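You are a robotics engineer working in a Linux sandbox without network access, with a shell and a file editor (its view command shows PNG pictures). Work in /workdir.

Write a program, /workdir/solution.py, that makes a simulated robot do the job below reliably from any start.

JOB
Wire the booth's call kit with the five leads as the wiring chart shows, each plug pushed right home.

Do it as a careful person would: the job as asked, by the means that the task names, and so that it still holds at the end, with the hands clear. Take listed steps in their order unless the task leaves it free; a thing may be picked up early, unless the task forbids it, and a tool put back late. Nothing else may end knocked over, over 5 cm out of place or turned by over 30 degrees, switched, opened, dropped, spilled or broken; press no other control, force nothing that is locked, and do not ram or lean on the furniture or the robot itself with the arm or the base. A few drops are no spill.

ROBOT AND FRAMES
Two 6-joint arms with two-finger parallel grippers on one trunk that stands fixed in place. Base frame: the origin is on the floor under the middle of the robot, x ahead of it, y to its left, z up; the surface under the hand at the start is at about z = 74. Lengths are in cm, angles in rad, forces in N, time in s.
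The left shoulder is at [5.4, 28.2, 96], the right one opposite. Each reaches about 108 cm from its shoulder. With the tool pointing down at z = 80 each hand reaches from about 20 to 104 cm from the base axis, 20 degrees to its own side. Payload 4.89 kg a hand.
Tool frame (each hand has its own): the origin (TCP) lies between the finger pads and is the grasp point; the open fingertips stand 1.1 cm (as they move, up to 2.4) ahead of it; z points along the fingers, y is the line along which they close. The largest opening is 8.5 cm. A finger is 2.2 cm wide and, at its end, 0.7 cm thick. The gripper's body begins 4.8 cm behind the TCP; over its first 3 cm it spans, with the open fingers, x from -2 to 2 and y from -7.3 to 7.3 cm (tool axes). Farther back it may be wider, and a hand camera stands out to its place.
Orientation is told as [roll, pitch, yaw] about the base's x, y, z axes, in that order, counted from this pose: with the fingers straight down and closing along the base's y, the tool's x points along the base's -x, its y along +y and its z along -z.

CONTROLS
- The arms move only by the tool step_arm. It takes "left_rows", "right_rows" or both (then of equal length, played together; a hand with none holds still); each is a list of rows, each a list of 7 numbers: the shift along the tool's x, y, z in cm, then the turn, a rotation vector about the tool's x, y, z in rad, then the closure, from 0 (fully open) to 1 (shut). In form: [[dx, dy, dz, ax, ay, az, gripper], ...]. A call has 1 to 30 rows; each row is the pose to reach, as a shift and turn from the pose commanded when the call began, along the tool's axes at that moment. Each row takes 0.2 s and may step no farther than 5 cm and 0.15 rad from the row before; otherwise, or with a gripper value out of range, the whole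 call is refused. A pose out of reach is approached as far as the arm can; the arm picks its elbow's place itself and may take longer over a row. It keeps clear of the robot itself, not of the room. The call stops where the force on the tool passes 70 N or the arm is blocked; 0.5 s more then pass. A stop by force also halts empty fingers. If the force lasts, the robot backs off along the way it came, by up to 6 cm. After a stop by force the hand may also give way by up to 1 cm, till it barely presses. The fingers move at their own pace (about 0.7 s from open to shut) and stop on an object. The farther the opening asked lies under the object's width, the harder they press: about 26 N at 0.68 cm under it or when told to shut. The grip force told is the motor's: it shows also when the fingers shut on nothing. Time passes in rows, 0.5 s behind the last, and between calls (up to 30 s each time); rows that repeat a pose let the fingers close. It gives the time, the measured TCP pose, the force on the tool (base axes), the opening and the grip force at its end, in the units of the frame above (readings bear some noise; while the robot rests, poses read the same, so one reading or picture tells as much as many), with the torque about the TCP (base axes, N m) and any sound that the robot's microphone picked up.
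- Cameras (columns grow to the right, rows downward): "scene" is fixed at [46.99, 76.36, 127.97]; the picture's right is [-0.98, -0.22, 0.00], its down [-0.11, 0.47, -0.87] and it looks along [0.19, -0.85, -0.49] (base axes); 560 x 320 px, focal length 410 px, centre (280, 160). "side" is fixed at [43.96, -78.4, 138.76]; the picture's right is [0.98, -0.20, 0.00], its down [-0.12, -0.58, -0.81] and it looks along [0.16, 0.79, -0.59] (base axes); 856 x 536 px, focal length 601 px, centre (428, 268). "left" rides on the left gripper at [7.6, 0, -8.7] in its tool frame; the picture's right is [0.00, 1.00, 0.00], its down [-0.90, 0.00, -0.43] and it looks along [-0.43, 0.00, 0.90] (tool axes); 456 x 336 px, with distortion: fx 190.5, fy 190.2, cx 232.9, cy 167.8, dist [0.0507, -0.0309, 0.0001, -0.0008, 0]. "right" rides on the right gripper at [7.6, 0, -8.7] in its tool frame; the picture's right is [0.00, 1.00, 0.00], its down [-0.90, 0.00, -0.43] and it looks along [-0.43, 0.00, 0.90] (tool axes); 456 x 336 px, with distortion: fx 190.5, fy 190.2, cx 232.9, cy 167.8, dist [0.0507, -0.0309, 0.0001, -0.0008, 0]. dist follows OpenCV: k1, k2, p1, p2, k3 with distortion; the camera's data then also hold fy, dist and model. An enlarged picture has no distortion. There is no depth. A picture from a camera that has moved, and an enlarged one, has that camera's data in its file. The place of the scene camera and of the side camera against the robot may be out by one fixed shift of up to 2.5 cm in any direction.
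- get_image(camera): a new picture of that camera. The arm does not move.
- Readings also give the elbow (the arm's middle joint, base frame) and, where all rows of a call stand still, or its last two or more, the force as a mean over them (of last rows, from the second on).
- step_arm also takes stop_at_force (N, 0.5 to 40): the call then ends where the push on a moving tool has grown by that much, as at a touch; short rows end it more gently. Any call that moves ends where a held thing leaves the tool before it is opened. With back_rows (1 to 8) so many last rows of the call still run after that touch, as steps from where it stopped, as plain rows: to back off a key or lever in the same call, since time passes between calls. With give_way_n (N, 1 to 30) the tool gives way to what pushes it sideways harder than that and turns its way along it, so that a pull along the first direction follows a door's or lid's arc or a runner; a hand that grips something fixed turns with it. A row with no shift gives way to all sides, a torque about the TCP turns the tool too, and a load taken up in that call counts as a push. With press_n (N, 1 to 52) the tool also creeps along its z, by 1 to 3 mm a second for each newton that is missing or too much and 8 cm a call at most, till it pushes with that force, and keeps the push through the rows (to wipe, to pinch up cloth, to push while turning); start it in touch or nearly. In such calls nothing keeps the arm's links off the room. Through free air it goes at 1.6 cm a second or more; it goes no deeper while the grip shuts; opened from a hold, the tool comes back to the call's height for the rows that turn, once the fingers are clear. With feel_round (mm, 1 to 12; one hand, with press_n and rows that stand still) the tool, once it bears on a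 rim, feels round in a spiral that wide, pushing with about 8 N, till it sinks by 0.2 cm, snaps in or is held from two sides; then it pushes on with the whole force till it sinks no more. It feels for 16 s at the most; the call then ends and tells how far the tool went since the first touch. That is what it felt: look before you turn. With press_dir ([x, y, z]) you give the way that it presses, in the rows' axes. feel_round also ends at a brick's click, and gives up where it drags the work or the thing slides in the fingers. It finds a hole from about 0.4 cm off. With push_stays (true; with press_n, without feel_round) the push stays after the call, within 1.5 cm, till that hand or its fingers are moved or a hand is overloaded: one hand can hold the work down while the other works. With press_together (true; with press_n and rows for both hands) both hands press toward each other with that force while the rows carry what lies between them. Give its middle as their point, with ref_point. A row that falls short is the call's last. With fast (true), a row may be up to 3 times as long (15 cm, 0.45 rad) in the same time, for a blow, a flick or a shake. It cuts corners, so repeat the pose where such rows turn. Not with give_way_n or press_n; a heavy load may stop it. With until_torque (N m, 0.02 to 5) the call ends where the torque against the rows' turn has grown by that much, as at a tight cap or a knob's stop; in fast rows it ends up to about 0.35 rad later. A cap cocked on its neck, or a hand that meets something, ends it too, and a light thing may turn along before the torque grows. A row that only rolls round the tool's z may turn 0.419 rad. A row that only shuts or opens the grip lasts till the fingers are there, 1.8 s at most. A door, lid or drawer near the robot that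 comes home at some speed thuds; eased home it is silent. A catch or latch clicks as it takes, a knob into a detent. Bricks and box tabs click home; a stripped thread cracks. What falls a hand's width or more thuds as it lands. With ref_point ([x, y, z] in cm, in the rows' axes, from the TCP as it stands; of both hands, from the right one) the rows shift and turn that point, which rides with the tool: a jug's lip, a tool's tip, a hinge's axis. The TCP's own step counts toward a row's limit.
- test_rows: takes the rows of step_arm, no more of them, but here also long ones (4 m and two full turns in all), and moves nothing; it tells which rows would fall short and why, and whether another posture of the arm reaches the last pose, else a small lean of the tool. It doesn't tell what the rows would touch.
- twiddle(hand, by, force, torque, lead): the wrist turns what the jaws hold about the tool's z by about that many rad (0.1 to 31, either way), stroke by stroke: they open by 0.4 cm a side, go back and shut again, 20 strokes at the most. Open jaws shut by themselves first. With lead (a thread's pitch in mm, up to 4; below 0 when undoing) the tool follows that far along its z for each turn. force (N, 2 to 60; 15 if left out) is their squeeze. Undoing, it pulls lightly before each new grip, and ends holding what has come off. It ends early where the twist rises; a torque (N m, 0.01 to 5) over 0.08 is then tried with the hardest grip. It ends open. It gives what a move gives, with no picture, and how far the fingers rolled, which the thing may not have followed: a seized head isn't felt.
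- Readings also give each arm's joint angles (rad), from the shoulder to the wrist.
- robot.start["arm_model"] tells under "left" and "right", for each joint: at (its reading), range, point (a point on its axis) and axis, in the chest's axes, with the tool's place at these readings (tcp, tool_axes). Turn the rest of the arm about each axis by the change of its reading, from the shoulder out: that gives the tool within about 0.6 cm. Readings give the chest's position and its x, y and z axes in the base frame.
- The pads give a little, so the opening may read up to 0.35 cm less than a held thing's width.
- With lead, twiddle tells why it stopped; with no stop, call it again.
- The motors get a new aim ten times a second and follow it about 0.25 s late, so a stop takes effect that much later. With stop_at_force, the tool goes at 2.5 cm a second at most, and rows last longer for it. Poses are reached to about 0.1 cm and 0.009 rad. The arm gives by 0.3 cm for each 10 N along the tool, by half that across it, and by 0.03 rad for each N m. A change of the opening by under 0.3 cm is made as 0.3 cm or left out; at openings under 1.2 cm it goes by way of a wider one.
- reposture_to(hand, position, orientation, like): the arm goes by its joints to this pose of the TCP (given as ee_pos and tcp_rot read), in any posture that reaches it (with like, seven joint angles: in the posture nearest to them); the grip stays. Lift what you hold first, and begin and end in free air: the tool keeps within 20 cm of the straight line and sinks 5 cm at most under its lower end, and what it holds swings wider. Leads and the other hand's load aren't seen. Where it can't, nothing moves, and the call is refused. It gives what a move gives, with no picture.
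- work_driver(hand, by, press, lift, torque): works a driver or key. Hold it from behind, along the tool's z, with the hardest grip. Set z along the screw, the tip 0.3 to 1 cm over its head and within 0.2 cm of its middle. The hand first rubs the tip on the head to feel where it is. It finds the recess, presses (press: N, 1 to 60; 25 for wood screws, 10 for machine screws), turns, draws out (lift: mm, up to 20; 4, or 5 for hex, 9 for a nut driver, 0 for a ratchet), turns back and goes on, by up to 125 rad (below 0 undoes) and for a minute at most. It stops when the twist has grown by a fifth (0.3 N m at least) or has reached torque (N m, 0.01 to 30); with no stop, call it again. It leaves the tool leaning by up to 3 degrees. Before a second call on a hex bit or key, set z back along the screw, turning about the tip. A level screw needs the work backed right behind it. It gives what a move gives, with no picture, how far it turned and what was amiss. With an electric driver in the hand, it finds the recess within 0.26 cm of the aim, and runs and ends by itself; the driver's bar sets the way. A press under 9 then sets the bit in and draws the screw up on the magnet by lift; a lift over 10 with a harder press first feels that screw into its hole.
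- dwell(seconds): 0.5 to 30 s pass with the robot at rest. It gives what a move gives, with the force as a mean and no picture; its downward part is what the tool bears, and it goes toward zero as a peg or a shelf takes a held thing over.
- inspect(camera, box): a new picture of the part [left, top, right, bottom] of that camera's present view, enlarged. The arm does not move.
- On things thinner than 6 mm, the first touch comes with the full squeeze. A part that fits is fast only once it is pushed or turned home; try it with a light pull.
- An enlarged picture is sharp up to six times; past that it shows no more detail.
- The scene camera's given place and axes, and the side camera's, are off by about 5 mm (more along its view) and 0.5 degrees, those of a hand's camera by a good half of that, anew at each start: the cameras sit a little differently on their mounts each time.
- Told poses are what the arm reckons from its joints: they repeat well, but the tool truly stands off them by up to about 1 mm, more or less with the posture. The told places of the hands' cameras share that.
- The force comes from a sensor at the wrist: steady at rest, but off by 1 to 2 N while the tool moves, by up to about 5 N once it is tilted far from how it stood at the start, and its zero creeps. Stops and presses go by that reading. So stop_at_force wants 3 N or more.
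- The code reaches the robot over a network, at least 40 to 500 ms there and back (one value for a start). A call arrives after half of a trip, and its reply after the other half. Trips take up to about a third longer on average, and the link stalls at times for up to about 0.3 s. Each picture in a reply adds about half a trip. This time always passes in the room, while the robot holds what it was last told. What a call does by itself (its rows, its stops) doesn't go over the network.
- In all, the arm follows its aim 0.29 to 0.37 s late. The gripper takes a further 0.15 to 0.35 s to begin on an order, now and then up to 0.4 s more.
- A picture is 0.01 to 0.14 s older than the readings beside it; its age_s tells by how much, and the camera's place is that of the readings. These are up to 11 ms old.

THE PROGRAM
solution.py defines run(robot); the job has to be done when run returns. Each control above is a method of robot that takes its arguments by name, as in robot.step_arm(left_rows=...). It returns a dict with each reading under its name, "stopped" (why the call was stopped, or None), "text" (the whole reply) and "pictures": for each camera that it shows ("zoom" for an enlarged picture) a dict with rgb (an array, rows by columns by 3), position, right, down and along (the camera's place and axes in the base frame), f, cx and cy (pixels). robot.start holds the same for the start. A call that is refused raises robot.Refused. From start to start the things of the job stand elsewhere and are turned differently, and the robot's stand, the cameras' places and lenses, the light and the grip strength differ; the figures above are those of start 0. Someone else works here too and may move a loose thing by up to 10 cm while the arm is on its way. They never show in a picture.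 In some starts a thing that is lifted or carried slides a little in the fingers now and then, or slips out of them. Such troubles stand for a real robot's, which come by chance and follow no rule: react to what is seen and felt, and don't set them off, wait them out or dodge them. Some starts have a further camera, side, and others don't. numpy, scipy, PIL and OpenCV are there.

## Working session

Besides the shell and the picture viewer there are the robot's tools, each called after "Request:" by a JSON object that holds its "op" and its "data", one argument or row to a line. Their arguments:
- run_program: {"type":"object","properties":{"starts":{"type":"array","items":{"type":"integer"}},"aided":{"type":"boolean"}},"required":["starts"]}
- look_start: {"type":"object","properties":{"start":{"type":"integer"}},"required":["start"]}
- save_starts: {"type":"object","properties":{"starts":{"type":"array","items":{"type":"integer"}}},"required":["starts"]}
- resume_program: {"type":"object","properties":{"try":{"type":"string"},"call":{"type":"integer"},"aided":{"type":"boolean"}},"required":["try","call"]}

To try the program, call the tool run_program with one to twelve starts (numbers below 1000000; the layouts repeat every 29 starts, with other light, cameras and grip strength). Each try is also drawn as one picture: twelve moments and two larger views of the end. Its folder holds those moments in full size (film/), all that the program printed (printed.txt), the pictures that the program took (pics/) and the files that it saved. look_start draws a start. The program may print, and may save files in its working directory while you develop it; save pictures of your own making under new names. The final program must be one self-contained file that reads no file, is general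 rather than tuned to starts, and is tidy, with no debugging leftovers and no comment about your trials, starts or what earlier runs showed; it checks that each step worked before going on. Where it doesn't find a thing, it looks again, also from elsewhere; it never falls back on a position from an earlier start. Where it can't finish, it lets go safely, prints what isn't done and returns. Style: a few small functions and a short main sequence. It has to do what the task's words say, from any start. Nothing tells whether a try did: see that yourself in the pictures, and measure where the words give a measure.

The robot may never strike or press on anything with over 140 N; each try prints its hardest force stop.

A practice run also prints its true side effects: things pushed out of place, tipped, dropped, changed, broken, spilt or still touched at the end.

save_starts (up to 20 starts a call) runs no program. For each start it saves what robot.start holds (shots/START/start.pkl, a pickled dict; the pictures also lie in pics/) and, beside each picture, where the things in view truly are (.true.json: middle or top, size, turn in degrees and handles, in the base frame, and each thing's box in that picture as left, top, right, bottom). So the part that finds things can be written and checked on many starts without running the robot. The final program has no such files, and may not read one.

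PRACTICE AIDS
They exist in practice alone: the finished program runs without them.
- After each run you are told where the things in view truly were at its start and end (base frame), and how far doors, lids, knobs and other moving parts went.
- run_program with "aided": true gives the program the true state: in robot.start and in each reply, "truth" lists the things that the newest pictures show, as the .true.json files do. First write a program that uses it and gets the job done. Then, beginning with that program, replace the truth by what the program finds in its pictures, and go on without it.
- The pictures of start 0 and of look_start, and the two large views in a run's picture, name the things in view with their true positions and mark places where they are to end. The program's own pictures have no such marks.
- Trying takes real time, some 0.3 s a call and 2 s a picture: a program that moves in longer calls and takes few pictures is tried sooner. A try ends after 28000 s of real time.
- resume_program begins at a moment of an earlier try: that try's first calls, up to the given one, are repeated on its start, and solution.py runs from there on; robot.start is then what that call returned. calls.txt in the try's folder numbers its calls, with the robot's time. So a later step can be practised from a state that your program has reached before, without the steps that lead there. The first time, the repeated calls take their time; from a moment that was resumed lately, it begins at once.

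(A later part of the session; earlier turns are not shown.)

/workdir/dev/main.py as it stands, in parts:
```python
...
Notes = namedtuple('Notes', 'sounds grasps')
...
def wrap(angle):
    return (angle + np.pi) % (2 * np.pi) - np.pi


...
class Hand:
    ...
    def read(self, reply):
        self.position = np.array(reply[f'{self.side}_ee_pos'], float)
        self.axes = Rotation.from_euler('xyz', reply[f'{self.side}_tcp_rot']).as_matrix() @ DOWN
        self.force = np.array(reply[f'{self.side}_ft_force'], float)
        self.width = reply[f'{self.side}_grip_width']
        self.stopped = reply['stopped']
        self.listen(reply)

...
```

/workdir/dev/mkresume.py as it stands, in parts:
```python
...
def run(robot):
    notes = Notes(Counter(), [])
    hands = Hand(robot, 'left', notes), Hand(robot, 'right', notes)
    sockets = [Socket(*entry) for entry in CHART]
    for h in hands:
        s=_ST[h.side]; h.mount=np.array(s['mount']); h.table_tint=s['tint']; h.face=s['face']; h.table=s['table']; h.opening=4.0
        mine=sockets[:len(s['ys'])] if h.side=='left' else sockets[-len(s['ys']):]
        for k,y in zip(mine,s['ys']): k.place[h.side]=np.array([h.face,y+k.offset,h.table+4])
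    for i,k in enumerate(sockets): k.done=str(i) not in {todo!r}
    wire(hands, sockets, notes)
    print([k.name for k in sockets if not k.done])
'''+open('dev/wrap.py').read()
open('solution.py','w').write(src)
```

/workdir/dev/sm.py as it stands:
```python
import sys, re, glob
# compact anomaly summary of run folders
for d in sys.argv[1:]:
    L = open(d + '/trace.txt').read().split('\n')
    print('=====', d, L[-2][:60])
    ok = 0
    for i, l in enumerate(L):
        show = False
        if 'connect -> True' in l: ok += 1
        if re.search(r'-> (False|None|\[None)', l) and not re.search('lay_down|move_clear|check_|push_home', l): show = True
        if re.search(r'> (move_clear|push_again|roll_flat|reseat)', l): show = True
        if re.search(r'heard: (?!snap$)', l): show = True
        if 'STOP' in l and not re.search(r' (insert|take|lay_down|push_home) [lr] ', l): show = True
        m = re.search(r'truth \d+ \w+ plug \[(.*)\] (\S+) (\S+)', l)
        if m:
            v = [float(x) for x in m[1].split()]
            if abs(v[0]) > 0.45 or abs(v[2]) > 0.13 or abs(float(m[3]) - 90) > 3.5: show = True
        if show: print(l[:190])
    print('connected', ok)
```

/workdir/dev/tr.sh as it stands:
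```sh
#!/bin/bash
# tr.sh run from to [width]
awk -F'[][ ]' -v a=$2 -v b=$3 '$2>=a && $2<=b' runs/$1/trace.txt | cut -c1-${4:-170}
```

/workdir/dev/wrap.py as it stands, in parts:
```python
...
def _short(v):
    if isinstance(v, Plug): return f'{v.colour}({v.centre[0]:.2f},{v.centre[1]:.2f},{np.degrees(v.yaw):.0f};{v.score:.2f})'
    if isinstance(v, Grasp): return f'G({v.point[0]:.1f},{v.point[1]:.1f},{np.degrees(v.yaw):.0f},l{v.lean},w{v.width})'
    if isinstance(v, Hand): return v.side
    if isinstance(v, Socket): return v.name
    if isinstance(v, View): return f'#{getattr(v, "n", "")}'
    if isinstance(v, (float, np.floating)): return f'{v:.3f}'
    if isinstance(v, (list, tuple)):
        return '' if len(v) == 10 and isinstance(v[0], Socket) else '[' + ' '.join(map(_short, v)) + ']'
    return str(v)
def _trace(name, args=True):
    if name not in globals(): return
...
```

Request:
{"op": "resume_program", "data": {
  "try": "015_start109",
  "call": 361,
  "aided": true
}}

```text
start 109: the program crashed; ended at 562 s after 0 calls; force stops 0; side effects: none; picture: runs/016_start109/film.png
truly, at the start (base frame, cm): blue lead middle [66.8, 5.8, 74.4]; blue plug middle [78.5, 12.0, 74.6], turned -90.0 degrees; blue plug middle [78.6, 2.4, 74.6], turned -90.0 degrees; red lead middle [56.3, 13.4, 74.3]; red plug middle [65.5, 22.3, 74.6], turned -68.0 degrees; red plug middle [69.2, 13.4, 74.6], turned -68.0 degrees; black lead middle [61.7, -2.1, 74.3]; black plug middle [71.0, 6.6, 74.6], turned -69.0 degrees; black plug middle [74.4, -2.4, 74.6], turned -69.0 degrees; green lead middle [54.4, -19.8, 74.3]; green plug middle [67.1, -18.5, 74.5], turned -106.0 degrees; green plug middle [64.3, -27.7, 74.5], turned -106.0 degrees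; yellow lead middle [58.2, -41.1, 74.3]; yellow plug middle [70.1, -35.9, 74.5], turned -88.0 degrees; yellow plug middle [70.4, -45.5, 74.5], turned -88.0 degrees
truly, at the end (base frame, cm): blue lead middle [69.1, 3.9, 75.9]; blue plug middle [80.1, 14.0, 78.0], turned -90.0 degrees; blue plug middle [80.1, -2.2, 78.0], turned -90.0 degrees; red lead middle [69.5, 14.2, 76.0]; red plug middle [80.0, 26.0, 78.0], turned -90.0 degrees; red plug middle [79.9, 2.4, 78.0], turned -90.0 degrees; black lead middle [69.5, -11.7, 76.0]; black plug middle [79.9, -6.7, 78.0], turned -90.0 degrees; black plug middle [80.0, -22.4, 78.0], turned -90.0 degrees; green lead middle [61.6, -26.7, 75.4]; green plug middle [56.6, -11.1, 75.2], turned -32.0 degrees; green plug middle [80.0, -32.9, 78.0], turned -90.0 degrees; yellow lead middle [68.3, -43.2, 76.0]; yellow plug middle [80.2, -38.0, 78.0], turned -90.0 degrees; yellow plug middle [80.2, -48.0, 78.0], turned -90.0 degrees
Traceback (most recent call last):
  File "solution.py", line 903, in run
    _run(_Proxy(robot))
    ~~~~^^^^^^^^^^^^^^^
  File "solution.py", line 824, in run
    hands = Hand(robot, 'left', notes), Hand(robot, 'right', notes)
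            ~~~~^^^^^^^^^^^^^^^^^^^^^^
  File "solution.py", line 185, in __init__
    self.lens = robot.start['pictures'][side]
                ~~~~~~~~~~~~~~~~~~~~~~~^^^^^^
KeyError: 'left'
```

```bash
cd /workdir; python - <<'E'
s=open('dev/mkresume.py').read()
s=s.replace("    notes = Notes(Counter(), [])\n","    notes = Notes(Counter(), [])\n    robot.start=dict(robot.start); robot.start['pictures']={{k:robot.get_image(camera=k)['pictures'][k] for k in ('left','right')}}\n")
open('dev/mkresume.py','w').write(s)
E
python dev/mkresume.py runs/015_start109 5
```

```text
(no output)
```

Request:
{"op": "resume_program", "data": {
  "try": "015_start109",
  "call": 361,
  "aided": true
}}

```text
start 109: the program ran to its end; ended at 680 s after 85 calls; force stops 0; side effects: none; picture: runs/017_start109/film.png
truly, at the start (base frame, cm): blue lead middle [66.8, 5.8, 74.4]; blue plug middle [78.5, 12.0, 74.6], turned -90.0 degrees; blue plug middle [78.6, 2.4, 74.6], turned -90.0 degrees; red lead middle [56.3, 13.4, 74.3]; red plug middle [65.5, 22.3, 74.6], turned -68.0 degrees; red plug middle [69.2, 13.4, 74.6], turned -68.0 degrees; black lead middle [61.7, -2.1, 74.3]; black plug middle [71.0, 6.6, 74.6], turned -69.0 degrees; black plug middle [74.4, -2.4, 74.6], turned -69.0 degrees; green lead middle [54.4, -19.8, 74.3]; green plug middle [67.1, -18.5, 74.5], turned -106.0 degrees; green plug middle [64.3, -27.7, 74.5], turned -106.0 degrees; yellow lead middle [58.2, -41.1, 74.3]; yellow plug middle [70.1, -35.9, 74.5], turned -88.0 degrees; yellow plug middle [70.4, -45.5, 74.5], turned -88.0 degrees
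truly, at the end (base frame, cm): blue lead middle [69.1, 3.9, 75.9]; blue plug middle [80.1, 14.0, 78.0], turned -90.0 degrees; blue plug middle [80.1, -2.2, 78.0], turned -90.0 degrees; red lead middle [69.5, 14.2, 76.0]; red plug middle [80.0, 26.0, 78.0], turned -90.0 degrees; red plug middle [79.9, 2.4, 78.0], turned -90.0 degrees; black lead middle [69.6, -11.8, 75.8]; black plug middle [79.9, -6.7, 78.0], turned -90.0 degrees; black plug middle [80.0, -22.4, 78.0], turned -90.0 degrees; green lead middle [69.7, -22.0, 75.7]; green plug middle [79.9, -11.4, 78.0], turned -90.0 degrees; green plug middle [80.0, -32.9, 78.0], turned -90.0 degrees; yellow lead middle [68.3, -43.2, 76.0]; yellow plug middle [80.2, -38.0, 78.0], turned -90.0 degrees; yellow plug middle [80.2, -48.0, 78.0], turned -90.0 degrees; tap bonnet middle [88.0, -66.0, 76.3], turned -90.0 degrees
[]
```

```bash
cd /workdir; dev/tr.sh 017_start109 0 60 150
```

```text
[7 568s] overview -> [green(56.50,-11.00,42;0.79)]
[7 568s] choose -> [green(56.50,-11.00,42;0.79) HUB: USB False]
[10 572s] close_look right green(56.50,-11.00,42;0.79)  -> [green(56.65,-11.23,58;0.99) #2]
[10 572s] hindrance #2 G(56.5,-11.5,58,l0.2,w1.7) green(56.65,-11.23,58;0.99) right  -> 0.000
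[10 572s] > connect right green(56.65,-11.23,58;0.99) HUB: USB green(69.54,-11.41,52;0.99)
[15 581s] take right G(56.5,-11.5,58,l0.2,w1.7) 74.020 -> True
[18 592s]    truth 3 green plug [ 0.08 -0.01  0.69] 1.0 63 [79.6, 82.8]
[18 592s] midline right [ 74.07 -11.39  80.51] -> -0.100
[19 595s]       insert r [77.57, -11.31, 80.16] [0.0, -0.195, 0.004] F [-1.2, -1.6, 0.0] w 1.68 43.3 
[20 596s]       insert r [77.54, -11.31, 80.17] [0.0, -0.197, 0.003] F [-0.9, -1.5, 0.1] w 1.68 42.8 
[21 599s]       push_home r [78.49, -11.3, 80.23] [-0.004, -0.197, 0.002] F [-2.2, -0.8, 1.0] w 1.68 42.5 STOP
[22 600s]       push_home r [78.5, -11.31, 80.22] [0.005, -0.19, -0.002] F [-10.8, -1.0, 2.5] w 1.68 42.7 
[23 601s]       push_home r [78.52, -11.29, 80.24] [0.004, -0.183, -0.003] F [-16.6, -2.5, 4.2] w 1.68 43.0 
[24 603s]       push_home r [78.54, -11.28, 80.26] [0.003, -0.18, -0.002] F [-23.1, -2.3, 6.9] w 1.68 42.6 
[25 604s]       push_home r [78.48, -11.3, 80.2] [0.007, -0.199, 0.0] F [-2.7, -1.0, 1.7] w 1.68 42.4 
[25 604s] push_home right [ 79.26 -11.35  80.15] [[-0.98  0.    0.2 ]
[27 606s]       insert r [77.59, -11.37, 80.28] [0.007, -0.199, 0.0] F [-0.5, -1.0, -0.5] w 1.68 43.0 
[28 607s]       insert r [77.59, -11.35, 80.29] [0.007, -0.199, 0.0] F [-0.5, -1.1, -0.4] w 1.68 43.2 
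[29 610s]       push_home r [78.56, -11.32, 80.37] [0.007, -0.197, -0.002] F [-1.6, -1.5, 1.7] w 1.68 43.1 STOP
[30 612s]       push_home r [78.55, -11.31, 80.36] [0.002, -0.201, 0.0] F [-11.0, -2.9, 4.7] w 1.68 42.5 
[31 613s]       push_home r [78.58, -11.31, 80.38] [0.002, -0.194, 0.0] F [-16.8, -2.5, 5.1] w 1.68 42.1 
[32 614s]       push_home r [78.61, -11.3, 80.41] [0.0, -0.188, 0.0] F [-22.4, -3.5, 7.2] w 1.68 43.0 
[33 615s]       push_home r [78.53, -11.37, 80.33] [0.002, -0.208, 0.002] F [-1.4, -0.2, 2.0] w 1.68 43.1 
[33 615s] push_home right [ 79.26 -11.35  80.35] [[-0.98  0.    0.2 ]
[35 618s]       insert r [77.53, -11.4, 79.85] [0.0, -0.206, 0.002] F [-0.4, -1.0, 0.2] w 1.68 42.8 
[36 619s]       insert r [77.53, -11.4, 79.87] [0.0, -0.208, 0.002] F [-0.3, -0.8, 0.8] w 1.68 42.8 
[37 622s]       push_home r [78.42, -11.37, 79.85] [0.0, -0.206, 0.0] F [-1.5, -1.0, -0.1] w 1.68 42.9 STOP
[38 623s]       push_home r [78.46, -11.36, 79.89] [-0.002, -0.194, 0.0] F [-11.0, -2.3, 1.8] w 1.68 42.9 
[39 624s]       push_home r [78.47, -11.36, 79.9] [-0.002, -0.188, 0.0] F [-16.6, -1.7, 3.0] w 1.68 42.8 
[40 625s]       push_home r [78.46, -11.36, 79.92] [-0.004, -0.183, 0.0] F [-23.4, -3.0, 5.9] w 1.68 42.8 
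[41 627s]       push_home r [78.41, -11.37, 79.87] [0.0, -0.201, 0.0] F [-1.1, -1.5, -0.8] w 1.68 42.8 
[41 627s] push_home right [ 79.26 -11.35  79.95] [[-0.98  0.    0.2 ]
[43 629s]       insert r [77.26, -11.33, 79.65] [-0.003, -0.419, 0.002] F [-0.9, -1.7, 1.1] w 1.68 42.7 
[44 630s]       insert r [77.26, -11.31, 79.64] [-0.003, -0.418, 0.002] F [-0.9, -1.8, 1.3] w 1.68 43.0 
[45 633s]       push_home r [78.06, -11.35, 79.65] [-0.003, -0.419, 0.002] F [-1.6, -1.5, 0.8] w 1.68 42.4 STOP
[46 634s]       push_home r [78.22, -11.33, 79.81] [0.005, -0.419, -0.002] F [-5.8, -1.1, 4.2] w 1.68 42.6 
[47 635s]       push_home r [78.23, -11.32, 79.82] [0.005, -0.415, -0.002] F [-14.8, -2.8, 6.9] w 1.68 42.8 
[48 636s]       push_home r [78.24, -11.33, 79.83] [0.005, -0.412, 0.0] F [-20.5, -2.4, 7.8] w 1.68 42.5 
[49 638s]       push_home r [78.21, -11.33, 79.8] [0.005, -0.423, -0.001] F [-2.6, -1.7, 4.4] w 1.68 43.0 
[49 638s] push_home right [ 78.88 -11.35  79.66] [[-0.91  0.    0.41]
[51 640s]       insert r [76.95, -11.38, 78.94] [0.0, -0.642, 0.004] F [-0.9, -2.2, 1.6] w 1.68 42.8 
[52 641s]       insert r [76.95, -11.34, 78.97] [0.0, -0.642, 0.004] F [-0.5, -2.0, 1.5] w 1.68 42.8 
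[53 645s]       push_home r [78.03, -11.31, 79.0] [0.0, -0.642, 0.004] F [0.0, -2.2, 1.4] w 1.68 43.1 STOP
[54 646s]       push_home r [78.04, -11.28, 79.02] [-0.002, -0.639, -0.003] F [-9.8, -3.4, 2.6] w 1.68 43.4 
[55 647s]       push_home r [78.14, -11.27, 79.01] [-0.002, -0.635, -0.003] F [-13.5, -3.2, 3.2] w 1.68 42.9 
[56 648s]       push_home r [78.19, -11.27, 79.02] [-0.002, -0.635, -0.003] F [-15.6, -3.6, 3.2] w 1.68 43.1 
[57 649s]       push_home r [78.57, -11.34, 78.99] [0.0, -0.637, -0.004] F [-9.6, -3.0, 2.4] w 1.68 43.2  heard: snap
[58 651s]       push_home r [78.56, -11.34, 78.97] [0.002, -0.644, -0.003] F [3.4, 0.1, 0.8] w 1.68 42.3 
[58 651s] push_home right [ 78.66 -11.35  79.  ] [[-0.8  0.   0.6]
[58 651s] insert right [-2.68 -0.1   2.71] [ 81.53 -11.45  78.02] 0.900 -> True
[58 651s] connect -> True
```

```bash
cd /workdir; python - <<'E'
s=open('dev/wrap.py').read()
s=s.replace("    return str(v)\n","    if isinstance(v, np.ndarray) and v.ndim == 2: return f'lean{np.arcsin(v[0, 2]):.2f}'\n    return str(v)\n")
open('dev/wrap.py','w').write(s)
E
cp dev/main.py dev/main_v6.py; cat dev/main.py dev/wrap.py > solution.py
```

```text
(no output)
```

Request:
{"op": "run_program", "data": {
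  "starts": [109,105,110,113,208,217,211,228,230,213,209,227],
  "aided": true
}}

```text
start 109: the program ran to its end; ended at 803 s after 518 calls; force stops 0; side effects: none; picture: runs/018_start109/film.png
truly, at the start (base frame, cm): blue lead middle [66.8, 5.8, 74.4]; blue plug middle [78.5, 12.0, 74.6], turned -90.0 degrees; blue plug middle [78.6, 2.4, 74.6], turned -90.0 degrees; red lead middle [56.3, 13.4, 74.3]; red plug middle [65.5, 22.3, 74.6], turned -68.0 degrees; red plug middle [69.2, 13.4, 74.6], turned -68.0 degrees; black lead middle [61.7, -2.1, 74.3]; black plug middle [71.0, 6.6, 74.6], turned -69.0 degrees; black plug middle [74.4, -2.4, 74.6], turned -69.0 degrees; green lead middle [54.4, -19.8, 74.3]; green plug middle [67.1, -18.5, 74.5], turned -106.0 degrees; green plug middle [64.3, -27.7, 74.5], turned -106.0 degrees; yellow lead middle [58.2, -41.1, 74.3]; yellow plug middle [70.1, -35.9, 74.5], turned -88.0 degrees; yellow plug middle [70.4, -45.5, 74.5], turned -88.0 degrees
truly, at the end (base frame, cm): blue lead middle [68.8, 5.5, 75.7]; blue plug middle [80.1, 14.0, 78.0], turned -90.0 degrees; blue plug middle [80.1, -2.2, 78.0], turned -90.0 degrees; red lead middle [69.9, 13.2, 76.3]; red plug middle [80.0, 26.0, 78.0], turned -90.0 degrees; red plug middle [80.0, 2.4, 78.0], turned -90.0 degrees; black lead middle [68.6, -14.5, 76.0]; black plug middle [80.0, -6.7, 78.0], turned -90.0 degrees; black plug middle [79.9, -22.4, 78.0], turned -93.0 degrees; green lead middle [69.2, -22.1, 75.9]; green plug middle [79.8, -11.4, 78.0], turned -89.0 degrees; green plug middle [80.0, -32.9, 78.0], turned -91.0 degrees; yellow lead middle [68.3, -43.2, 76.0]; yellow plug middle [80.2, -38.0, 78.0],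 turned -90.0 degrees; yellow plug middle [80.2, -48.0, 78.0], turned -90.0 degrees; tap bonnet middle [88.0, -66.0, 76.3], turned -90.0 degrees
All ten plugs are home.

start 105: the program ran to its end; ended at 596 s after 407 calls; force stops 0; side effects: none; picture: runs/018_start105/film.png
truly, at the start (base frame, cm): blue lead middle [53.2, 17.6, 74.3]; blue plug middle [63.8, 24.9, 74.6], turned -77.0 degrees; blue plug middle [66.0, 15.6, 74.6], turned -77.0 degrees; red lead middle [59.7, 37.8, 74.3]; red plug middle [70.3, 44.9, 74.6], turned -78.0 degrees; red plug middle [72.2, 35.5, 74.6], turned -78.0 degrees; black lead middle [61.7, -2.6, 74.3]; black plug middle [71.2, 5.9, 74.6], turned -70.0 degrees; black plug middle [74.4, -3.1, 74.6], turned -70.0 degrees; green lead middle [46.2, -3.8, 74.2]; green plug middle [56.5, 3.7, 74.5], turned -76.0 degrees; green plug middle [58.8, -5.7, 74.6], turned -76.0 degrees; yellow lead middle [57.6, -28.6, 74.3]; yellow plug middle [70.5, -27.3, 74.5], turned -106.0 degrees; yellow plug middle [67.9, -36.5, 74.5], turned -106.0 degrees
truly, at the end (base frame, cm): blue lead middle [63.6, 20.8, 75.9]; blue plug middle [75.1, 29.0, 78.0], turned -90.0 degrees; blue plug middle [75.1, 12.8, 78.0], turned -90.0 degrees; red lead middle [64.5, 29.1, 76.2]; red plug middle [75.0, 41.0, 78.0], turned -90.0 degrees; red plug middle [74.9, 17.4, 78.0], turned -90.0 degrees; black lead middle [63.6, 0.2, 75.9]; black plug middle [74.9, 8.2, 78.0], turned -90.0 degrees; black plug middle [74.9, -7.5, 78.0], turned -90.0 degrees; green lead middle [64.2, -7.5, 76.1]; green plug middle [74.9, 3.6, 78.1], turned -90.0 degrees; green plug middle [74.9, -18.0, 78.0], turned -91.0 degrees; yellow lead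 middle [63.3, -27.7, 76.0]; yellow plug middle [75.2, -23.0, 78.0], turned -90.0 degrees; yellow plug middle [75.1, -33.0, 78.0], turned -90.0 degrees; tap bonnet middle [83.0, -51.0, 76.3], turned -90.0 degrees
All ten plugs are home.

start 110: the program ran to its end; ended at 839 s after 566 calls; force stops 0; side effects: none; picture: runs/018_start110/film.png
truly, at the start (base frame, cm): blue lead middle [60.6, 29.4, 74.4]; blue plug middle [73.6, 30.6, 74.6], turned -106.0 degrees; blue plug middle [70.8, 21.4, 74.6], turned -108.0 degrees; red lead middle [61.2, 38.8, 74.4]; red plug middle [69.3, 48.9, 74.6], turned -58.0 degrees; red plug middle [73.6, 40.6, 74.6], turned -59.0 degrees; black lead middle [66.2, 13.9, 74.3]; black plug middle [78.6, 11.1, 74.6], turned -125.0 degrees; black plug middle [73.2, 3.2, 74.6], turned -125.0 degrees; green lead middle [64.6, -6.9, 74.4]; green plug middle [77.2, -4.7, 74.5], turned -104.0 degrees; green plug middle [75.2, -14.1, 74.5], turned -103.0 degrees; yellow lead middle [53.9, -12.9, 74.3]; yellow plug middle [65.7, -15.9, 74.6], turned -133.0 degrees; yellow plug middle [62.0, -23.2, 74.5], turned -119.0 degrees
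truly, at the end (base frame, cm): blue lead middle [68.6, 26.0, 76.0]; blue plug middle [80.1, 34.0, 78.0], turned -90.0 degrees; blue plug middle [80.1, 17.8, 78.0], turned -90.0 degrees; red lead middle [69.5, 34.2, 76.0]; red plug middle [79.9, 46.0, 78.0], turned -90.0 degrees; red plug middle [79.8, 22.4, 78.0], turned -90.0 degrees; black lead middle [68.6, 5.3, 75.9]; black plug middle [79.9, 13.2, 78.0], turned -90.0 degrees; black plug middle [79.9, -2.5, 78.0], turned -90.0 degrees; green lead middle [69.2, -3.0, 76.1]; green plug middle [79.9, 8.6, 78.0], turned -89.0 degrees; green plug middle [79.8, -13.0, 78.0], turned -90.0 degrees; yellow lead middle [68.7, -23.4, 75.9]; yellow plug middle [80.2, -18.0, 78.0], turned -91.0 degrees; yellow plug middle [80.2, -28.0, 78.0], turned -90.0 degrees; tap bonnet middle [88.0, -46.0, 76.3], turned -90.0 degrees
All ten plugs are home.

start 113: the program ran to its end; ended at 798 s after 478 calls; force stops 0; side effects: none; picture: runs/018_start113/film.png
truly, at the start (base frame, cm): blue lead middle [59.3, 17.9, 74.3]; blue plug middle [69.4, 26.0, 74.6], turned -73.0 degrees; blue plug middle [72.2, 16.9, 74.6], turned -73.0 degrees; red lead middle [60.7, 44.4, 74.3]; red plug middle [73.4, 45.2, 74.6], turned -108.0 degrees; red plug middle [70.5, 36.1, 74.6], turned -108.0 degrees; black lead middle [67.1, 0.3, 74.3]; black plug middle [77.5, 7.8, 74.6], turned -74.0 degrees; black plug middle [79.7, -1.5, 74.6], turned -77.0 degrees; green lead middle [53.7, -2.0, 74.3]; green plug middle [63.7, 6.0, 74.5], turned -73.0 degrees; green plug middle [66.4, -3.3, 74.6], turned -74.0 degrees; yellow lead middle [59.5, -28.4, 74.3]; yellow plug middle [71.6, -23.7, 74.5], turned -90.0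 degrees; yellow plug middle [71.6, -33.3, 74.5], turned -90.0 degrees
truly, at the end (base frame, cm): blue lead middle [68.6, 20.7, 75.9]; blue plug middle [80.1, 29.0, 78.0], turned -90.0 degrees; blue plug middle [80.1, 12.8, 78.0], turned -90.0 degrees; red lead middle [69.5, 29.2, 76.1]; red plug middle [79.9, 41.0, 78.0], turned -90.0 degrees; red plug middle [79.9, 17.4, 78.0], turned -90.0 degrees; black lead middle [74.8, -7.5, 76.5]; black plug middle [79.9, 8.0, 78.0], turned -85.0 degrees; black plug middle [84.6, -13.3, 75.4], turned -75.0 degrees; green lead middle [69.1, -7.0, 76.0]; green plug middle [79.8, 3.6, 78.0], turned -90.0 degrees; green plug middle [79.9, -17.9, 78.0], turned -93.0 degrees; yellow lead middle [68.3, -28.2, 76.0]; yellow plug middle [80.1, -23.0, 78.0], turned -90.0 degrees; yellow plug middle [80.1, -33.0, 78.0], turned -90.0 degrees
Not done: black plug in SCREEN: VIDEO

start 208: the program ran to its end; ended at 639 s after 423 calls; force stops 0; side effects: none; picture: runs/018_start208/film.png
truly, at the start (base frame, cm): blue lead middle [40.1, 5.1, 74.3]; blue plug middle [52.5, 8.8, 74.6], turned -95.0 degrees; blue plug middle [51.6, -0.8, 74.6], turned -95.0 degrees; red lead middle [43.2, 24.6, 74.3]; red plug middle [53.7, 31.9, 74.6], turned -77.0 degrees; red plug middle [55.8, 22.6, 74.6], turned -77.0 degrees; black lead middle [54.4, -5.7, 74.6]; black plug middle [64.0, 2.1, 74.6], turned -72.0 degrees; black plug middle [67.1, -7.0, 74.6], turned -72.0 degrees; green lead middle [48.1, -19.7, 74.3]; green plug middle [59.8, -14.8, 74.5], turned -89.0 degrees; green plug middle [60.0, -24.4, 74.5], turned -89.0 degrees; yellow lead middle [33.2, -24.9, 73.8]; yellow plug middle [44.8,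 -19.1, 74.6], turned -85.0 degrees; yellow plug middle [45.6, -28.7, 74.5], turned -85.0 degrees
truly, at the end (base frame, cm): blue lead middle [53.8, 14.4, 76.0]; blue plug middle [65.1, 24.0, 78.0], turned -90.0 degrees; blue plug middle [65.1, 7.8, 78.0], turned -90.0 degrees; red lead middle [54.6, 24.2, 76.0]; red plug middle [64.9, 36.0, 78.0], turned -90.0 degrees; red plug middle [65.0, 12.4, 78.0], turned -90.0 degrees; black lead middle [54.7, -1.4, 76.1]; black plug middle [64.9, 3.2, 78.0], turned -90.0 degrees; black plug middle [64.9, -12.5, 78.0], turned -90.0 degrees; green lead middle [54.3, -10.6, 76.0]; green plug middle [64.9, -1.4, 78.1], turned -89.0 degrees; green plug middle [64.8, -22.8, 78.0], turned -96.0 degrees; yellow lead middle [53.3, -33.3, 76.0]; yellow plug middle [65.2, -28.0, 78.0], turned -90.0 degrees; yellow plug middle [65.2, -38.0, 78.0], turned -90.0 degrees; tap bonnet middle [73.0, -56.0, 76.3], turned -90.0 degrees
All ten plugs are home.

start 217: the program ran to its end; ended at 718 s after 449 calls; force stops 0; side effects: none; picture: runs/018_start217/film.png
truly, at the start (base frame, cm): blue lead middle [45.6, 0.9, 74.5]; blue plug middle [52.9, 12.1, 74.6], turned -57.0 degrees; blue plug middle [57.9, 3.5, 74.7], turned -51.0 degrees; red lead middle [44.4, 20.6, 74.3]; red plug middle [53.0, 30.0, 74.6], turned -65.0 degrees; red plug middle [57.1, 21.3, 74.6], turned -65.0 degrees; black lead middle [49.1, -6.2, 74.3]; black plug middle [60.8, -1.2, 74.6], turned -86.0 degrees; black plug middle [61.0, -10.7, 74.6], turned -89.0 degrees; green lead middle [47.7, -8.9, 74.5]; green plug middle [60.0, -5.1, 74.5], turned -93.0 degrees; green plug middle [58.9, -14.6, 74.5], turned -97.0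 degrees; yellow lead middle [49.8, -42.6, 74.3]; yellow plug middle [62.1, -38.4, 74.5], turned -93.0 degrees; yellow plug middle [61.6, -48.0, 74.5], turned -93.0 degrees; wiring chart middle [90.6, 11.2, 87.3], turned -92.0 degrees
truly, at the end (base frame, cm): blue lead middle [53.8, 11.8, 75.9]; blue plug middle [65.1, 19.0, 78.0], turned -90.0 degrees; blue plug middle [65.1, 2.8, 78.0], turned -90.0 degrees; red lead middle [54.5, 19.1, 76.2]; red plug middle [65.0, 31.0, 78.0], turned -90.0 degrees; red plug middle [65.0, 7.4, 78.0], turned -90.0 degrees; black lead middle [53.7, -8.8, 75.8]; black plug middle [64.9, -1.8, 78.0], turned -90.0 degrees; black plug middle [64.9, -17.4, 78.0], turned -91.0 degrees; green lead middle [54.5, -17.8, 75.9]; green plug middle [64.9, -6.4, 78.1], turned -90.0 degrees; green plug middle [64.9, -28.0, 78.0], turned -90.0 degrees; yellow lead middle [53.3, -37.8, 76.0]; yellow plug middle [65.1, -33.0, 78.0], turned -90.0 degrees; yellow plug middle [65.2, -43.0, 78.0], turned -90.0 degrees; tap bonnet middle [73.0, -61.0, 76.3], turned -90.0 degrees
All ten plugs are home.

start 211: the program ran to its end; ended at 579 s after 384 calls; force stops 0; side effects: none; picture: runs/018_start211/film.png
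truly, at the start (base frame, cm): blue lead middle [57.9, 6.4, 74.4]; blue plug middle [68.5, 13.9, 74.6], turned -76.0 degrees; blue plug middle [70.8, 4.6, 74.6], turned -76.0 degrees; red lead middle [48.8, 29.4, 74.3]; red plug middle [61.6, 29.7, 74.6], turned -111.0 degrees; red plug middle [58.2, 20.7, 74.6], turned -111.0 degrees; black lead middle [61.6, 3.4, 74.3]; black plug middle [73.2, 8.9, 74.6], turned -87.0 degrees; black plug middle [73.7, -0.7, 74.6], turned -87.0 degrees; green lead middle [53.6, -13.4, 74.3]; green plug middle [63.2, -5.0, 74.5], turned -71.0 degrees; green plug middle [66.3, -14.1, 74.5], turned -71.0 degrees; yellow lead middle [49.4, -29.3, 74.3]; yellow plug middle [59.8, -21.4, 74.5], turned -75.0 degrees; yellow plug middle [62.4, -30.7, 74.5], turned -75.0 degrees; wiring chart middle [100.8, 26.7, 87.3], turned -88.0 degrees
truly, at the end (base frame, cm): blue lead middle [63.6, 20.9, 76.0]; blue plug middle [75.1, 29.0, 78.0], turned -90.0 degrees; blue plug middle [75.2, 12.8, 78.0], turned -90.0 degrees; red lead middle [64.6, 29.2, 76.0]; red plug middle [75.0, 41.0, 78.0], turned -90.0 degrees; red plug middle [75.0, 17.4, 78.0], turned -90.0 degrees; black lead middle [63.7, 0.6, 76.0]; black plug middle [75.0, 8.2, 78.0], turned -90.0 degrees; black plug middle [74.9, -7.5, 78.0], turned -90.0 degrees; green lead middle [64.2, -7.2, 76.0]; green plug middle [74.9, 3.6, 78.0], turned -90.0 degrees; green plug middle [74.9, -18.0, 78.0], turned -91.0 degrees; yellow lead middle [63.3, -28.2, 76.0]; yellow plug middle [75.1, -23.0, 78.0], turned -90.0 degrees; yellow plug middle [75.2, -33.0, 78.0], turned -90.0 degrees; tap bonnet middle [83.0, -51.0, 76.3], turned -90.0 degrees
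All ten plugs are home.

start 228: the program ran to its end; ended at 509 s after 346 calls; force stops 0; side effects: none; picture: runs/018_start228/film.png
truly, at the start (base frame, cm): blue lead middle [63.0, 24.2, 74.4]; blue plug middle [75.9, 23.2, 74.7], turned -116.0 degrees; blue plug middle [71.7, 14.6, 74.6], turned -116.0 degrees; red lead middle [66.3, 32.5, 74.4]; red plug middle [72.8, 43.4, 74.6], turned -52.0 degrees; red plug middle [78.7, 35.9, 74.6], turned -53.0 degrees; black lead middle [69.2, 3.7, 74.3]; black plug middle [81.0, 8.6, 74.6], turned -90.0 degrees; black plug middle [81.1, -1.0, 74.6], turned -90.0 degrees; green lead middle [64.2, -7.7, 74.3]; green plug middle [76.9, -6.6, 74.5], turned -107.0 degrees; green plug middle [74.1, -15.8, 74.5], turned -107.0 degrees; yellow lead middle [64.7, -30.0, 74.3]; yellow plug middle [77.4, -27.3, 74.5], turned -99.0 degrees; yellow plug middle [75.9, -36.7, 74.5], turned -99.0 degrees
truly, at the end (base frame, cm): blue lead middle [75.3, 19.1, 75.9]; blue plug middle [85.1, 29.0, 78.0], turned -90.0 degrees; blue plug middle [85.1, 12.8, 78.0], turned -90.0 degrees; red lead middle [74.8, 28.5, 76.2]; red plug middle [84.9, 41.0, 78.0], turned -90.0 degrees; red plug middle [84.9, 17.4, 78.0], turned -90.0 degrees; black lead middle [73.6, 0.6, 75.9]; black plug middle [84.9, 8.2, 78.0], turned -90.0 degrees; black plug middle [84.9, -7.5, 78.0], turned -90.0 degrees; green lead middle [74.1, -7.2, 76.1]; green plug middle [84.9, 3.6, 78.0], turned -90.0 degrees; green plug middle [84.8, -18.0, 78.0], turned -91.0 degrees; yellow lead middle [73.3, -27.8, 76.0]; yellow plug middle [85.2, -23.0, 78.0], turned -90.0 degrees; yellow plug middle [85.1, -33.0, 78.0], turned -90.0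 degrees; tap bonnet middle [93.0, -51.0, 76.3], turned -90.0 degrees
All ten plugs are home.

start 230: the program ran to its end; ended at 661 s after 411 calls; force stops 0; side effects: none; picture: runs/018_start230/film.png
truly, at the start (base frame, cm): blue lead middle [55.9, -3.9, 74.4]; blue plug middle [68.2, 0.2, 74.6], turned -93.0 degrees; blue plug middle [67.7, -9.4, 74.6], turned -93.0 degrees; red lead middle [52.5, 12.4, 74.3]; red plug middle [64.9, 15.5, 74.6], turned -98.0 degrees; red plug middle [63.6, 6.0, 74.6], turned -98.0 degrees; black lead middle [55.1, -11.8, 74.3]; black plug middle [65.4, -4.2, 74.6], turned -75.0 degrees; black plug middle [67.8, -13.5, 74.6], turned -75.0 degrees; green lead middle [47.9, -13.8, 74.4]; green plug middle [60.4, -11.2, 74.5], turned -100.0 degrees; green plug middle [58.7, -20.6, 74.5], turned -100.0 degrees; yellow lead middle [54.0, -43.5, 74.3]; yellow plug middle [66.9, -42.2, 74.5], turned -106.0 degrees; yellow plug middle [64.3, -51.4, 74.5], turned -106.0 degrees; wiring chart middle [96.5, 9.8, 87.3], turned -94.0 degrees
truly, at the end (base frame, cm): blue lead middle [58.6, 6.0, 76.0]; blue plug middle [70.1, 14.0, 78.0], turned -90.0 degrees; blue plug middle [70.1, -2.2, 78.0], turned -90.0 degrees; red lead middle [59.6, 14.2, 75.9]; red plug middle [70.0, 26.0, 78.0], turned -90.0 degrees; red plug middle [70.0, 2.4, 78.0], turned -90.0 degrees; black lead middle [58.6, -15.2, 75.9]; black plug middle [69.9, -6.8, 78.0], turned -90.0 degrees; black plug middle [69.9, -22.5, 78.0], turned -90.0 degrees; green lead middle [59.2, -22.1, 76.2]; green plug middle [69.9, -11.4, 78.0], turned -90.0 degrees; green plug middle [69.8, -33.0, 78.0], turned -91.0 degrees; yellow lead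 middle [58.3, -42.8, 76.0]; yellow plug middle [70.2, -38.0, 78.0], turned -90.0 degrees; yellow plug middle [70.1, -48.0, 78.0], turned -90.0 degrees; tap bonnet middle [78.0, -66.0, 76.3], turned -90.0 degrees
All ten plugs are home.

start 213: the program ran to its end; ended at 548 s after 349 calls; force stops 0; side effects: none; picture: runs/018_start213/film.png
truly, at the start (base frame, cm): blue lead middle [46.0, 23.6, 74.3]; blue plug middle [58.2, 27.8, 74.6], turned -93.0 degrees; blue plug middle [57.8, 18.2, 74.6], turned -93.0 degrees; red lead middle [47.7, 50.4, 74.3]; red plug middle [60.4, 50.8, 74.6], turned -110.0 degrees; red plug middle [57.2, 41.8, 74.6], turned -110.0 degrees; black lead middle [41.7, 17.2, 74.4]; black plug middle [52.9, 23.2, 74.6], turned -84.0 degrees; black plug middle [54.0, 13.6, 74.6], turned -84.0 degrees; green lead middle [39.0, -6.0, 74.3]; green plug middle [50.9, -1.5, 74.5], turned -91.0 degrees; green plug middle [50.7, -11.1, 74.5], turned -91.0 degrees; yellow lead middle [39.4, -17.6, 74.3]; yellow plug middle [52.3, -19.1, 74.5], turned -118.0 degrees; yellow plug middle [47.7, -27.5, 74.5], turned -118.0 degrees; tap bonnet middle [73.0, -46.0, 76.3], turned -90.0 degrees
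truly, at the end (base frame, cm): blue lead middle [53.6, 26.0, 75.9]; blue plug middle [65.0, 34.0, 78.0], turned -90.0 degrees; blue plug middle [65.1, 17.8, 78.0], turned -90.0 degrees; red lead middle [54.5, 34.1, 76.1]; red plug middle [65.0, 46.0, 78.0], turned -90.0 degrees; red plug middle [65.0, 22.4, 78.0], turned -90.0 degrees; black lead middle [53.6, 5.3, 75.9]; black plug middle [64.9, 13.2, 78.0], turned -90.0 degrees; black plug middle [64.9, -2.5, 78.0], turned -90.0 degrees; green lead middle [54.3, -2.1, 76.0]; green plug middle [64.9, 8.6, 78.0], turned -90.0 degrees; green plug middle [64.9, -13.0, 78.0], turned -90.0 degrees; yellow lead middle [53.3, -22.7, 76.0]; yellow plug middle [65.2, -18.0, 78.0], turned -90.0 degrees; yellow plug middle [65.1, -28.0, 78.0], turned -90.0 degrees; tap bonnet middle [73.0, -46.0, 76.3], turned -90.0 degrees
All ten plugs are home.

start 209: the program ran to its end; ended at 662 s after 404 calls; force stops 0; side effects: none; picture: runs/018_start209/film.png
truly, at the start (base frame, cm): blue lead middle [61.7, 12.8, 74.3]; blue plug middle [74.3, 15.7, 74.6], turned -99.0 degrees; blue plug middle [72.8, 6.2, 74.6], turned -99.0 degrees; red lead middle [62.8, 37.0, 74.2]; red plug middle [75.4, 34.9, 74.6], turned -122.0 degrees; red plug middle [70.4, 26.7, 74.6], turned -121.0 degrees; black lead middle [58.2, -7.7, 74.3]; black plug middle [68.3, 0.1, 74.6], turned -74.0 degrees; black plug middle [70.9, -9.2, 74.6], turned -74.0 degrees; green lead middle [62.1, -23.1, 74.3]; green plug middle [72.7, -16.0, 74.5], turned -78.0 degrees; green plug middle [74.7, -25.4, 74.5], turned -78.0 degrees; yellow lead middle [52.9, -32.1, 74.3]; yellow plug middle [61.7, -22.6, 74.6], turned -65.0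 degrees; yellow plug middle [65.9, -31.3, 74.5], turned -65.0 degrees
truly, at the end (base frame, cm): blue lead middle [68.6, 10.9, 75.9]; blue plug middle [80.1, 19.0, 78.0], turned -90.0 degrees; blue plug middle [80.2, 2.8, 78.0], turned -90.0 degrees; red lead middle [69.5, 19.2, 76.2]; red plug middle [79.9, 31.0, 78.0], turned -90.0 degrees; red plug middle [80.0, 7.4, 78.0], turned -89.0 degrees; black lead middle [69.2, -9.2, 76.1]; black plug middle [79.9, -1.8, 78.0], turned -90.0 degrees; black plug middle [79.9, -17.5, 78.1], turned -90.0 degrees; green lead middle [69.2, -17.1, 75.9]; green plug middle [79.9, -6.4, 78.0], turned -90.0 degrees; green plug middle [79.9, -27.9, 78.0], turned -92.0 degrees; yellow lead middle [68.3, -38.2, 76.0]; yellow plug middle [80.2, -33.0, 78.0], turned -90.0 degrees; yellow plug middle [80.2, -43.0, 78.0], turned -90.0 degrees; tap bonnet middle [88.0, -61.0, 76.3], turned -90.0 degrees
All ten plugs are home.

start 227: the program ran to its end; ended at 552 s after 368 calls; force stops 0; side effects: none; picture: runs/018_start227/film.png
truly, at the start (base frame, cm): blue lead middle [61.5, 12.5, 74.3]; blue plug middle [74.3, 14.1, 74.6], turned -104.0 degrees; blue plug middle [71.9, 4.8, 74.6], turned -104.0 degrees; red lead middle [61.4, 24.8, 74.3]; red plug middle [71.7, 32.4, 74.6], turned -75.0 degrees; red plug middle [74.1, 23.2, 74.6], turned -75.0 degrees; black lead middle [71.3, -2.8, 74.4]; black plug middle [82.0, 4.0, 74.6], turned -80.0 degrees; black plug middle [83.6, -5.5, 74.6], turned -80.0 degrees; green lead middle [58.8, -13.0, 74.2]; green plug middle [70.1, -7.0, 74.5], turned -84.0 degrees; green plug middle [71.0, -16.6, 74.5], turned -84.0 degrees; yellow lead middle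 [71.0, -46.7, 74.3]; yellow plug middle [80.9, -38.3, 74.5], turned -71.0 degrees; yellow plug middle [84.0, -47.4, 74.5], turned -71.0 degrees
truly, at the end (base frame, cm): blue lead middle [73.6, 11.0, 75.9]; blue plug middle [85.1, 19.0, 78.0], turned -90.0 degrees; blue plug middle [85.1, 2.8, 78.0], turned -90.0 degrees; red lead middle [74.5, 19.1, 76.2]; red plug middle [85.0, 31.0, 78.0], turned -90.0 degrees; red plug middle [85.0, 7.4, 78.0], turned -90.0 degrees; black lead middle [73.7, -9.8, 75.9]; black plug middle [84.9, -1.8, 78.0], turned -90.0 degrees; black plug middle [84.9, -17.5, 78.0], turned -91.0 degrees; green lead middle [74.4, -17.6, 76.0]; green plug middle [84.9, -6.4, 78.0], turned -90.0 degrees; green plug middle [84.8, -28.0, 78.0], turned -90.0 degrees; yellow lead middle [73.3, -38.3, 76.0]; yellow plug middle [85.2, -33.0, 78.0], turned -90.0 degrees; yellow plug middle [85.2, -43.0, 78.0], turned -90.0 degrees; tap bonnet middle [93.0, -61.0, 76.3], turned -90.0 degrees
All ten plugs are home.
```

```bash
cd /workdir; python dev/sm.py runs/018_* | grep -v plug_in_socket | cut -c1-200 | head -120
```

```text
===== runs/018_start105 [407 596s] real time 909
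[226 320s] > move_clear right black(74.56,-3.31,19;0.94) #58 black(64.53,-3.27,19;0.94)  0
[298 432s] > move_clear right green(60.81,-2.94,23;0.99) #71 green(58.53,-12.14,23;0.99)  0
[345 508s] > move_clear left green(56.68,3.78,14;0.98) #79 green(61.53,-0.95,14;0.98)  0
connected 10
===== runs/018_start109 [518 803s] real time 1285
[201 304s] > move_clear right blue(79.03,0.19,35;0.99) #54 blue(69.52,-1.53,35;0.99)  0
[301 472s] > move_clear right blue(76.34,-8.72,-16;0.99) #72 blue(69.52,-2.90,-16;0.99)  0
[307 483s]       move_clear r [66.5, -6.48, 76.57] [0.002, -0.004, -0.199] F [-1.1, -0.2, -0.6] w 0.32 42.8 STOP heard: pop
[340 521s] > move_clear right blue(73.92,-11.34,-55;0.88) #85 blue(69.52,-1.21,-52;0.88)  1
[359 557s] > move_clear left red(69.70,13.45,-19;0.95) #88 red(66.52,8.40,-19;0.95)  0
[454 708s] > move_clear right black(74.21,-1.66,37;0.70) #111 black(69.52,-9.48,37;0.70)  0
connected 11
===== runs/018_start110 [566 839s] real time 1473
[170 236s] > move_clear left black(78.78,11.00,-33;0.91) #47 black(69.49,12.64,-33;0.91)  0
[322 470s] > move_clear right yellow(72.19,-13.86,-44;0.98) #75 yellow(67.49,-15.12,-44;0.98)  0
[340 500s] > move_clear right yellow(70.98,-12.88,-43;0.97) #78 yellow(67.49,-14.12,-43;0.97)  1
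[358 530s] > move_clear right yellow(71.85,-11.27,-35;0.97) #81 yellow(68.49,-14.12,-35;0.97)  2
[364 543s]       move_clear r [62.48, -4.99, 78.28] [0.003, 0.0, -0.576] F [1.2, -0.2, -0.4] w 0.32 27.4 STOP
[376 562s] > move_clear right yellow(69.14,-12.24,-40;0.97) #84 yellow(65.49,-14.12,-40;0.97)  3
[382 572s]       move_clear r [65.32, -9.0, 76.79] [0.003, -0.003, -0.729] F [3.7, -0.4, -0.4] w 0.36 27.7 STOP
[391 581s] > move_clear right yellow(68.85,-11.90,-44;0.96) #87 yellow(66.49,-14.12,-44;0.96)  4
[413 620s] take right G(69.8,-12.3,-47,l0.2,w1.1) 74.059 -> False
[413 620s] connect -> False
[423 630s] > move_clear right yellow(70.00,-12.66,-48;0.97) #94 yellow(66.49,-14.12,-48;0.97)  6
[445 668s]       take r [67.77, -11.17, 76.9] [0.002, -0.199, -0.675] F [1.0, -0.9, 2.6] w 2.0 0.1  heard: pop
[489 721s] > move_clear right green(79.55,-14.90,35;0.96) #112 green(69.49,-8.62,35;0.96)  0
[507 754s] > move_clear right green(65.28,-18.90,-66;0.98) #115 green(66.49,-12.16,-52;0.98)  1
connected 11
===== runs/018_start113 [478 798s] real time 1296
[225 373s] > move_clear right black(79.94,-1.51,12;0.89) #58 black(69.54,1.85,12;0.89)  0
[269 460s] > move_clear right green(65.79,-2.68,-17;0.91) #66 green(62.54,-12.02,-17;0.91)  0
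[319 556s]       connect r [68.15, -6.8, 77.03] [0.002, -0.197, -0.325] F [-0.4, -0.2, 3.3] w 1.77 31.2 STOP
[320 563s]       connect r [73.24, -17.89, 82.71] [0.002, -0.206, -0.005] F [0.6, 1.4, 1.3] w 1.77 31.8  heard: pop
[321 563s]    truth 75 green plug [-0.08 -0.01 -0.2 ] 1.0 91 [79.7, 81.0]
connected 10
===== runs/018_start208 [423 638s] real time 982
[309 481s] > move_clear right black(67.16,-6.55,-19;0.75) #73 black(54.40,-9.48,-19;0.75)  0
[315 495s]       move_clear r [50.89, -1.88, 77.68] [0.003, -0.004, -0.255] F [1.3, 0.1, -0.7] w 0.32 32.0 STOP
[318 502s]       lay_down r [48.99, -4.01, 79.53] [-0.002, 0.004, -0.253] F [-0.1, 0.7, -0.5] w 0.32 32.0 STOP heard: pop
connected 11
===== runs/018_start209 [404 662s] real time 991
[307 488s] > move_clear right black(71.77,-9.02,14;0.82) #74 black(69.51,-14.53,14;0.82)  0
[325 526s] > move_clear right black(66.99,-11.08,44;0.92) #77 black(62.51,-10.15,44;0.92)  1
[343 561s] > move_clear right black(63.23,-11.28,31;0.94) #80 black(60.51,-7.82,31;0.94)  2
connected 10
===== runs/018_start211 [384 579s] real time 914
[246 371s] > move_clear left black(73.44,9.14,3;0.89) #63 black(64.61,4.98,3;0.89)  0
[273 427s]    truth 67 blue plug [ 0.01 -0.05  0.09] 0.0 85 [79.7, 81.5]
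connected 10
===== runs/018_start213 [349 548s] real time 793
connected 10
===== runs/018_start217 [449 718s] real time 1235
[254 389s] > move_clear right green(60.43,-3.53,7;0.99) #64 green(54.34,-7.87,7;0.99)  0
[301 472s] > move_clear left blue(52.49,-9.65,-18;0.94) #72 blue(51.34,-0.15,-18;0.94)  0
[320 508s] > move_clear right green(51.75,0.58,42;0.91) #75 green(54.34,-6.41,42;0.91)  1
[339 551s] > move_clear left blue(50.98,-9.91,-32;0.93) #78 blue(50.34,-1.15,-32;0.93)  1
[366 606s]    truth 82 green plug [ 0.05 -0.03  0.45] 0.0 75 [79.7, 82.0]
connected 10
===== runs/018_start227 [368 552s] real time 834
[309 462s] > move_clear right green(72.69,-18.51,-32;0.98) #74 green(70.49,-21.99,-32;0.98)  0
connected 10
===== runs/018_start228 [346 508s] real time 797
connected 10
===== runs/018_start230 [411 661s] real time 984
[222 346s] > move_clear right green(58.79,-20.79,-9;0.77) #59 green(55.42,-26.99,-9;0.77)  0
[267 433s] > move_clear right black(65.63,-4.30,14;0.93) #67 black(59.42,-0.01,14;0.93)  0
[324 531s]    truth 76 blue plug [-0.21 -0.02  0.04] 0.0 86 [79.7, 81.4]
[348 564s] > move_clear right black(59.61,0.52,47;0.84) #80 black(57.42,-6.67,47;0.84)  1
connected 10
```

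```bash
cd /workdir; grep -v "      \(push_home\|insert\)" runs/018_start113/trace.txt | grep -v "plug_in_socket.*;0\.[89]" | cut -c1-220 | grep -n "black\|heard" | head -70
```

```text
4:[62 81s] overview -> [red(70.45,36.24,-18;0.94) red(73.38,45.32,-17;0.93) blue(72.16,16.91,16;0.95) blue(69.33,26.09,17;0.93) black(77.79,7.98,14;0.88) black(79.88,-1.31,11;0.86) green(66.47,-3.30,16;0.95) green(63.78,6.
15:[88 130s] overview -> [red(70.45,36.24,-18;0.94) red(73.40,45.30,-17;0.93) blue(69.42,26.12,23;0.92) black(77.79,8.00,15;0.88) black(79.90,-1.33,11;0.86) green(66.49,-3.28,16;0.95) green(63.80,6.08,19;0.91) yellow(71.25,
26:[114 178s] overview -> [red(70.44,36.24,-18;0.95) red(73.37,45.30,-17;0.93) blue(69.40,26.11,23;0.92) black(77.80,7.99,14;0.88) black(79.90,-1.27,12;0.87) green(66.46,-3.30,16;0.95) green(63.78,6.06,19;0.91) yellow(71.24
37:[140 224s] overview -> [red(70.44,36.25,-18;0.94) red(73.38,45.30,-18;0.93) blue(69.40,26.12,23;0.92) black(77.82,7.99,14;0.87) black(79.88,-1.48,14;0.86) green(66.48,-3.29,16;0.95) green(63.81,6.07,19;0.90)]
48:[169 272s] overview -> [red(70.45,36.27,-18;0.94) red(73.40,45.32,-17;0.93) black(77.79,7.99,14;0.88) black(79.90,-1.47,14;0.86) green(66.49,-3.28,16;0.95) green(63.81,6.07,19;0.90)]
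59:[195 317s] overview -> [red(70.49,36.04,-8;0.94) black(77.77,8.01,15;0.88) black(79.91,-1.29,11;0.86) green(66.48,-3.29,16;0.95) green(63.80,6.06,19;0.90)]
70:[223 369s] overview -> [black(77.73,8.02,15;0.88) black(79.84,-1.28,11;0.87) green(66.48,-3.29,16;0.95) green(63.79,6.06,18;0.90)]
71:[223 369s] choose -> [black(79.84,-1.28,11;0.87) SCREEN: VIDEO False]
72:[225 373s] close_look right black(79.84,-1.28,11;0.87)  -> [black(79.94,-1.51,12;0.89) #58]
73:[225 373s] hindrance #58 G(79.6,-1.6,12,l0.2,w2.1) black(79.94,-1.51,12;0.89) right  -> 1.530
74:[225 373s] > move_clear right black(79.94,-1.51,12;0.89) #58 black(69.54,1.85,12;0.89)  0
80:[241 408s] overview -> [black(73.81,6.36,12;0.89) black(69.68,1.88,26;0.89) green(64.41,-2.51,2;0.94) green(63.75,6.14,14;0.91)]
81:[241 408s] choose -> [black(73.81,6.36,12;0.89) HUB: SCREEN False]
82:[243 414s] close_look left black(73.81,6.36,12;0.89)  -> [black(73.82,6.29,12;0.92) #61]
83:[243 414s] hindrance #61 G(73.5,6.2,12,l0.2,w2.1) black(73.82,6.29,12;0.92) left  -> 0.000
84:[243 414s] > connect left black(73.82,6.29,12;0.92) HUB: SCREEN black(64.54,10.24,12;0.92)
86:[251 431s]    truth 62 black plug [-0.17 -0.01  0.02] 1.0 90 [79.9, 81.1]
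91:[267 456s] overview -> [green(63.88,6.32,2;0.95) green(65.66,-2.66,-18;0.86) black(71.38,2.06,27;0.88)]
102:[285 494s] overview -> [green(64.07,6.25,-5;0.93) green(61.94,-11.82,-50;0.84) black(69.37,-8.52,7;0.83)]
103:[285 494s] choose -> [black(69.37,-8.52,7;0.83) SCREEN: VIDEO False]
104:[287 498s] close_look right black(69.37,-8.52,7;0.83)  -> [black(69.27,-8.51,8;0.91) #69]
105:[287 498s] hindrance #69 G(69.0,-8.6,8,l0.2,w2.1) black(69.27,-8.51,8;0.91) right  -> 0.000
106:[287 498s] > connect right black(69.27,-8.51,8;0.91) SCREEN: VIDEO black(69.54,-4.45,8;0.91)
108:[295 514s]    truth 70 black plug [-0.19 -0.02  0.11] 0.0 87 [79.9, 81.3]
120:[320 563s]       connect r [73.24, -17.89, 82.71] [0.002, -0.206, -0.005] F [0.6, 1.4, 1.3] w 1.77 31.8  heard: pop
132:[399 680s] plug_in_socket left HUB: SCREEN -> black(80.06,8.22,6;0.79)
148:[455 768s] plug_in_socket left HUB: SCREEN -> black(80.11,8.23,6;0.79)
```

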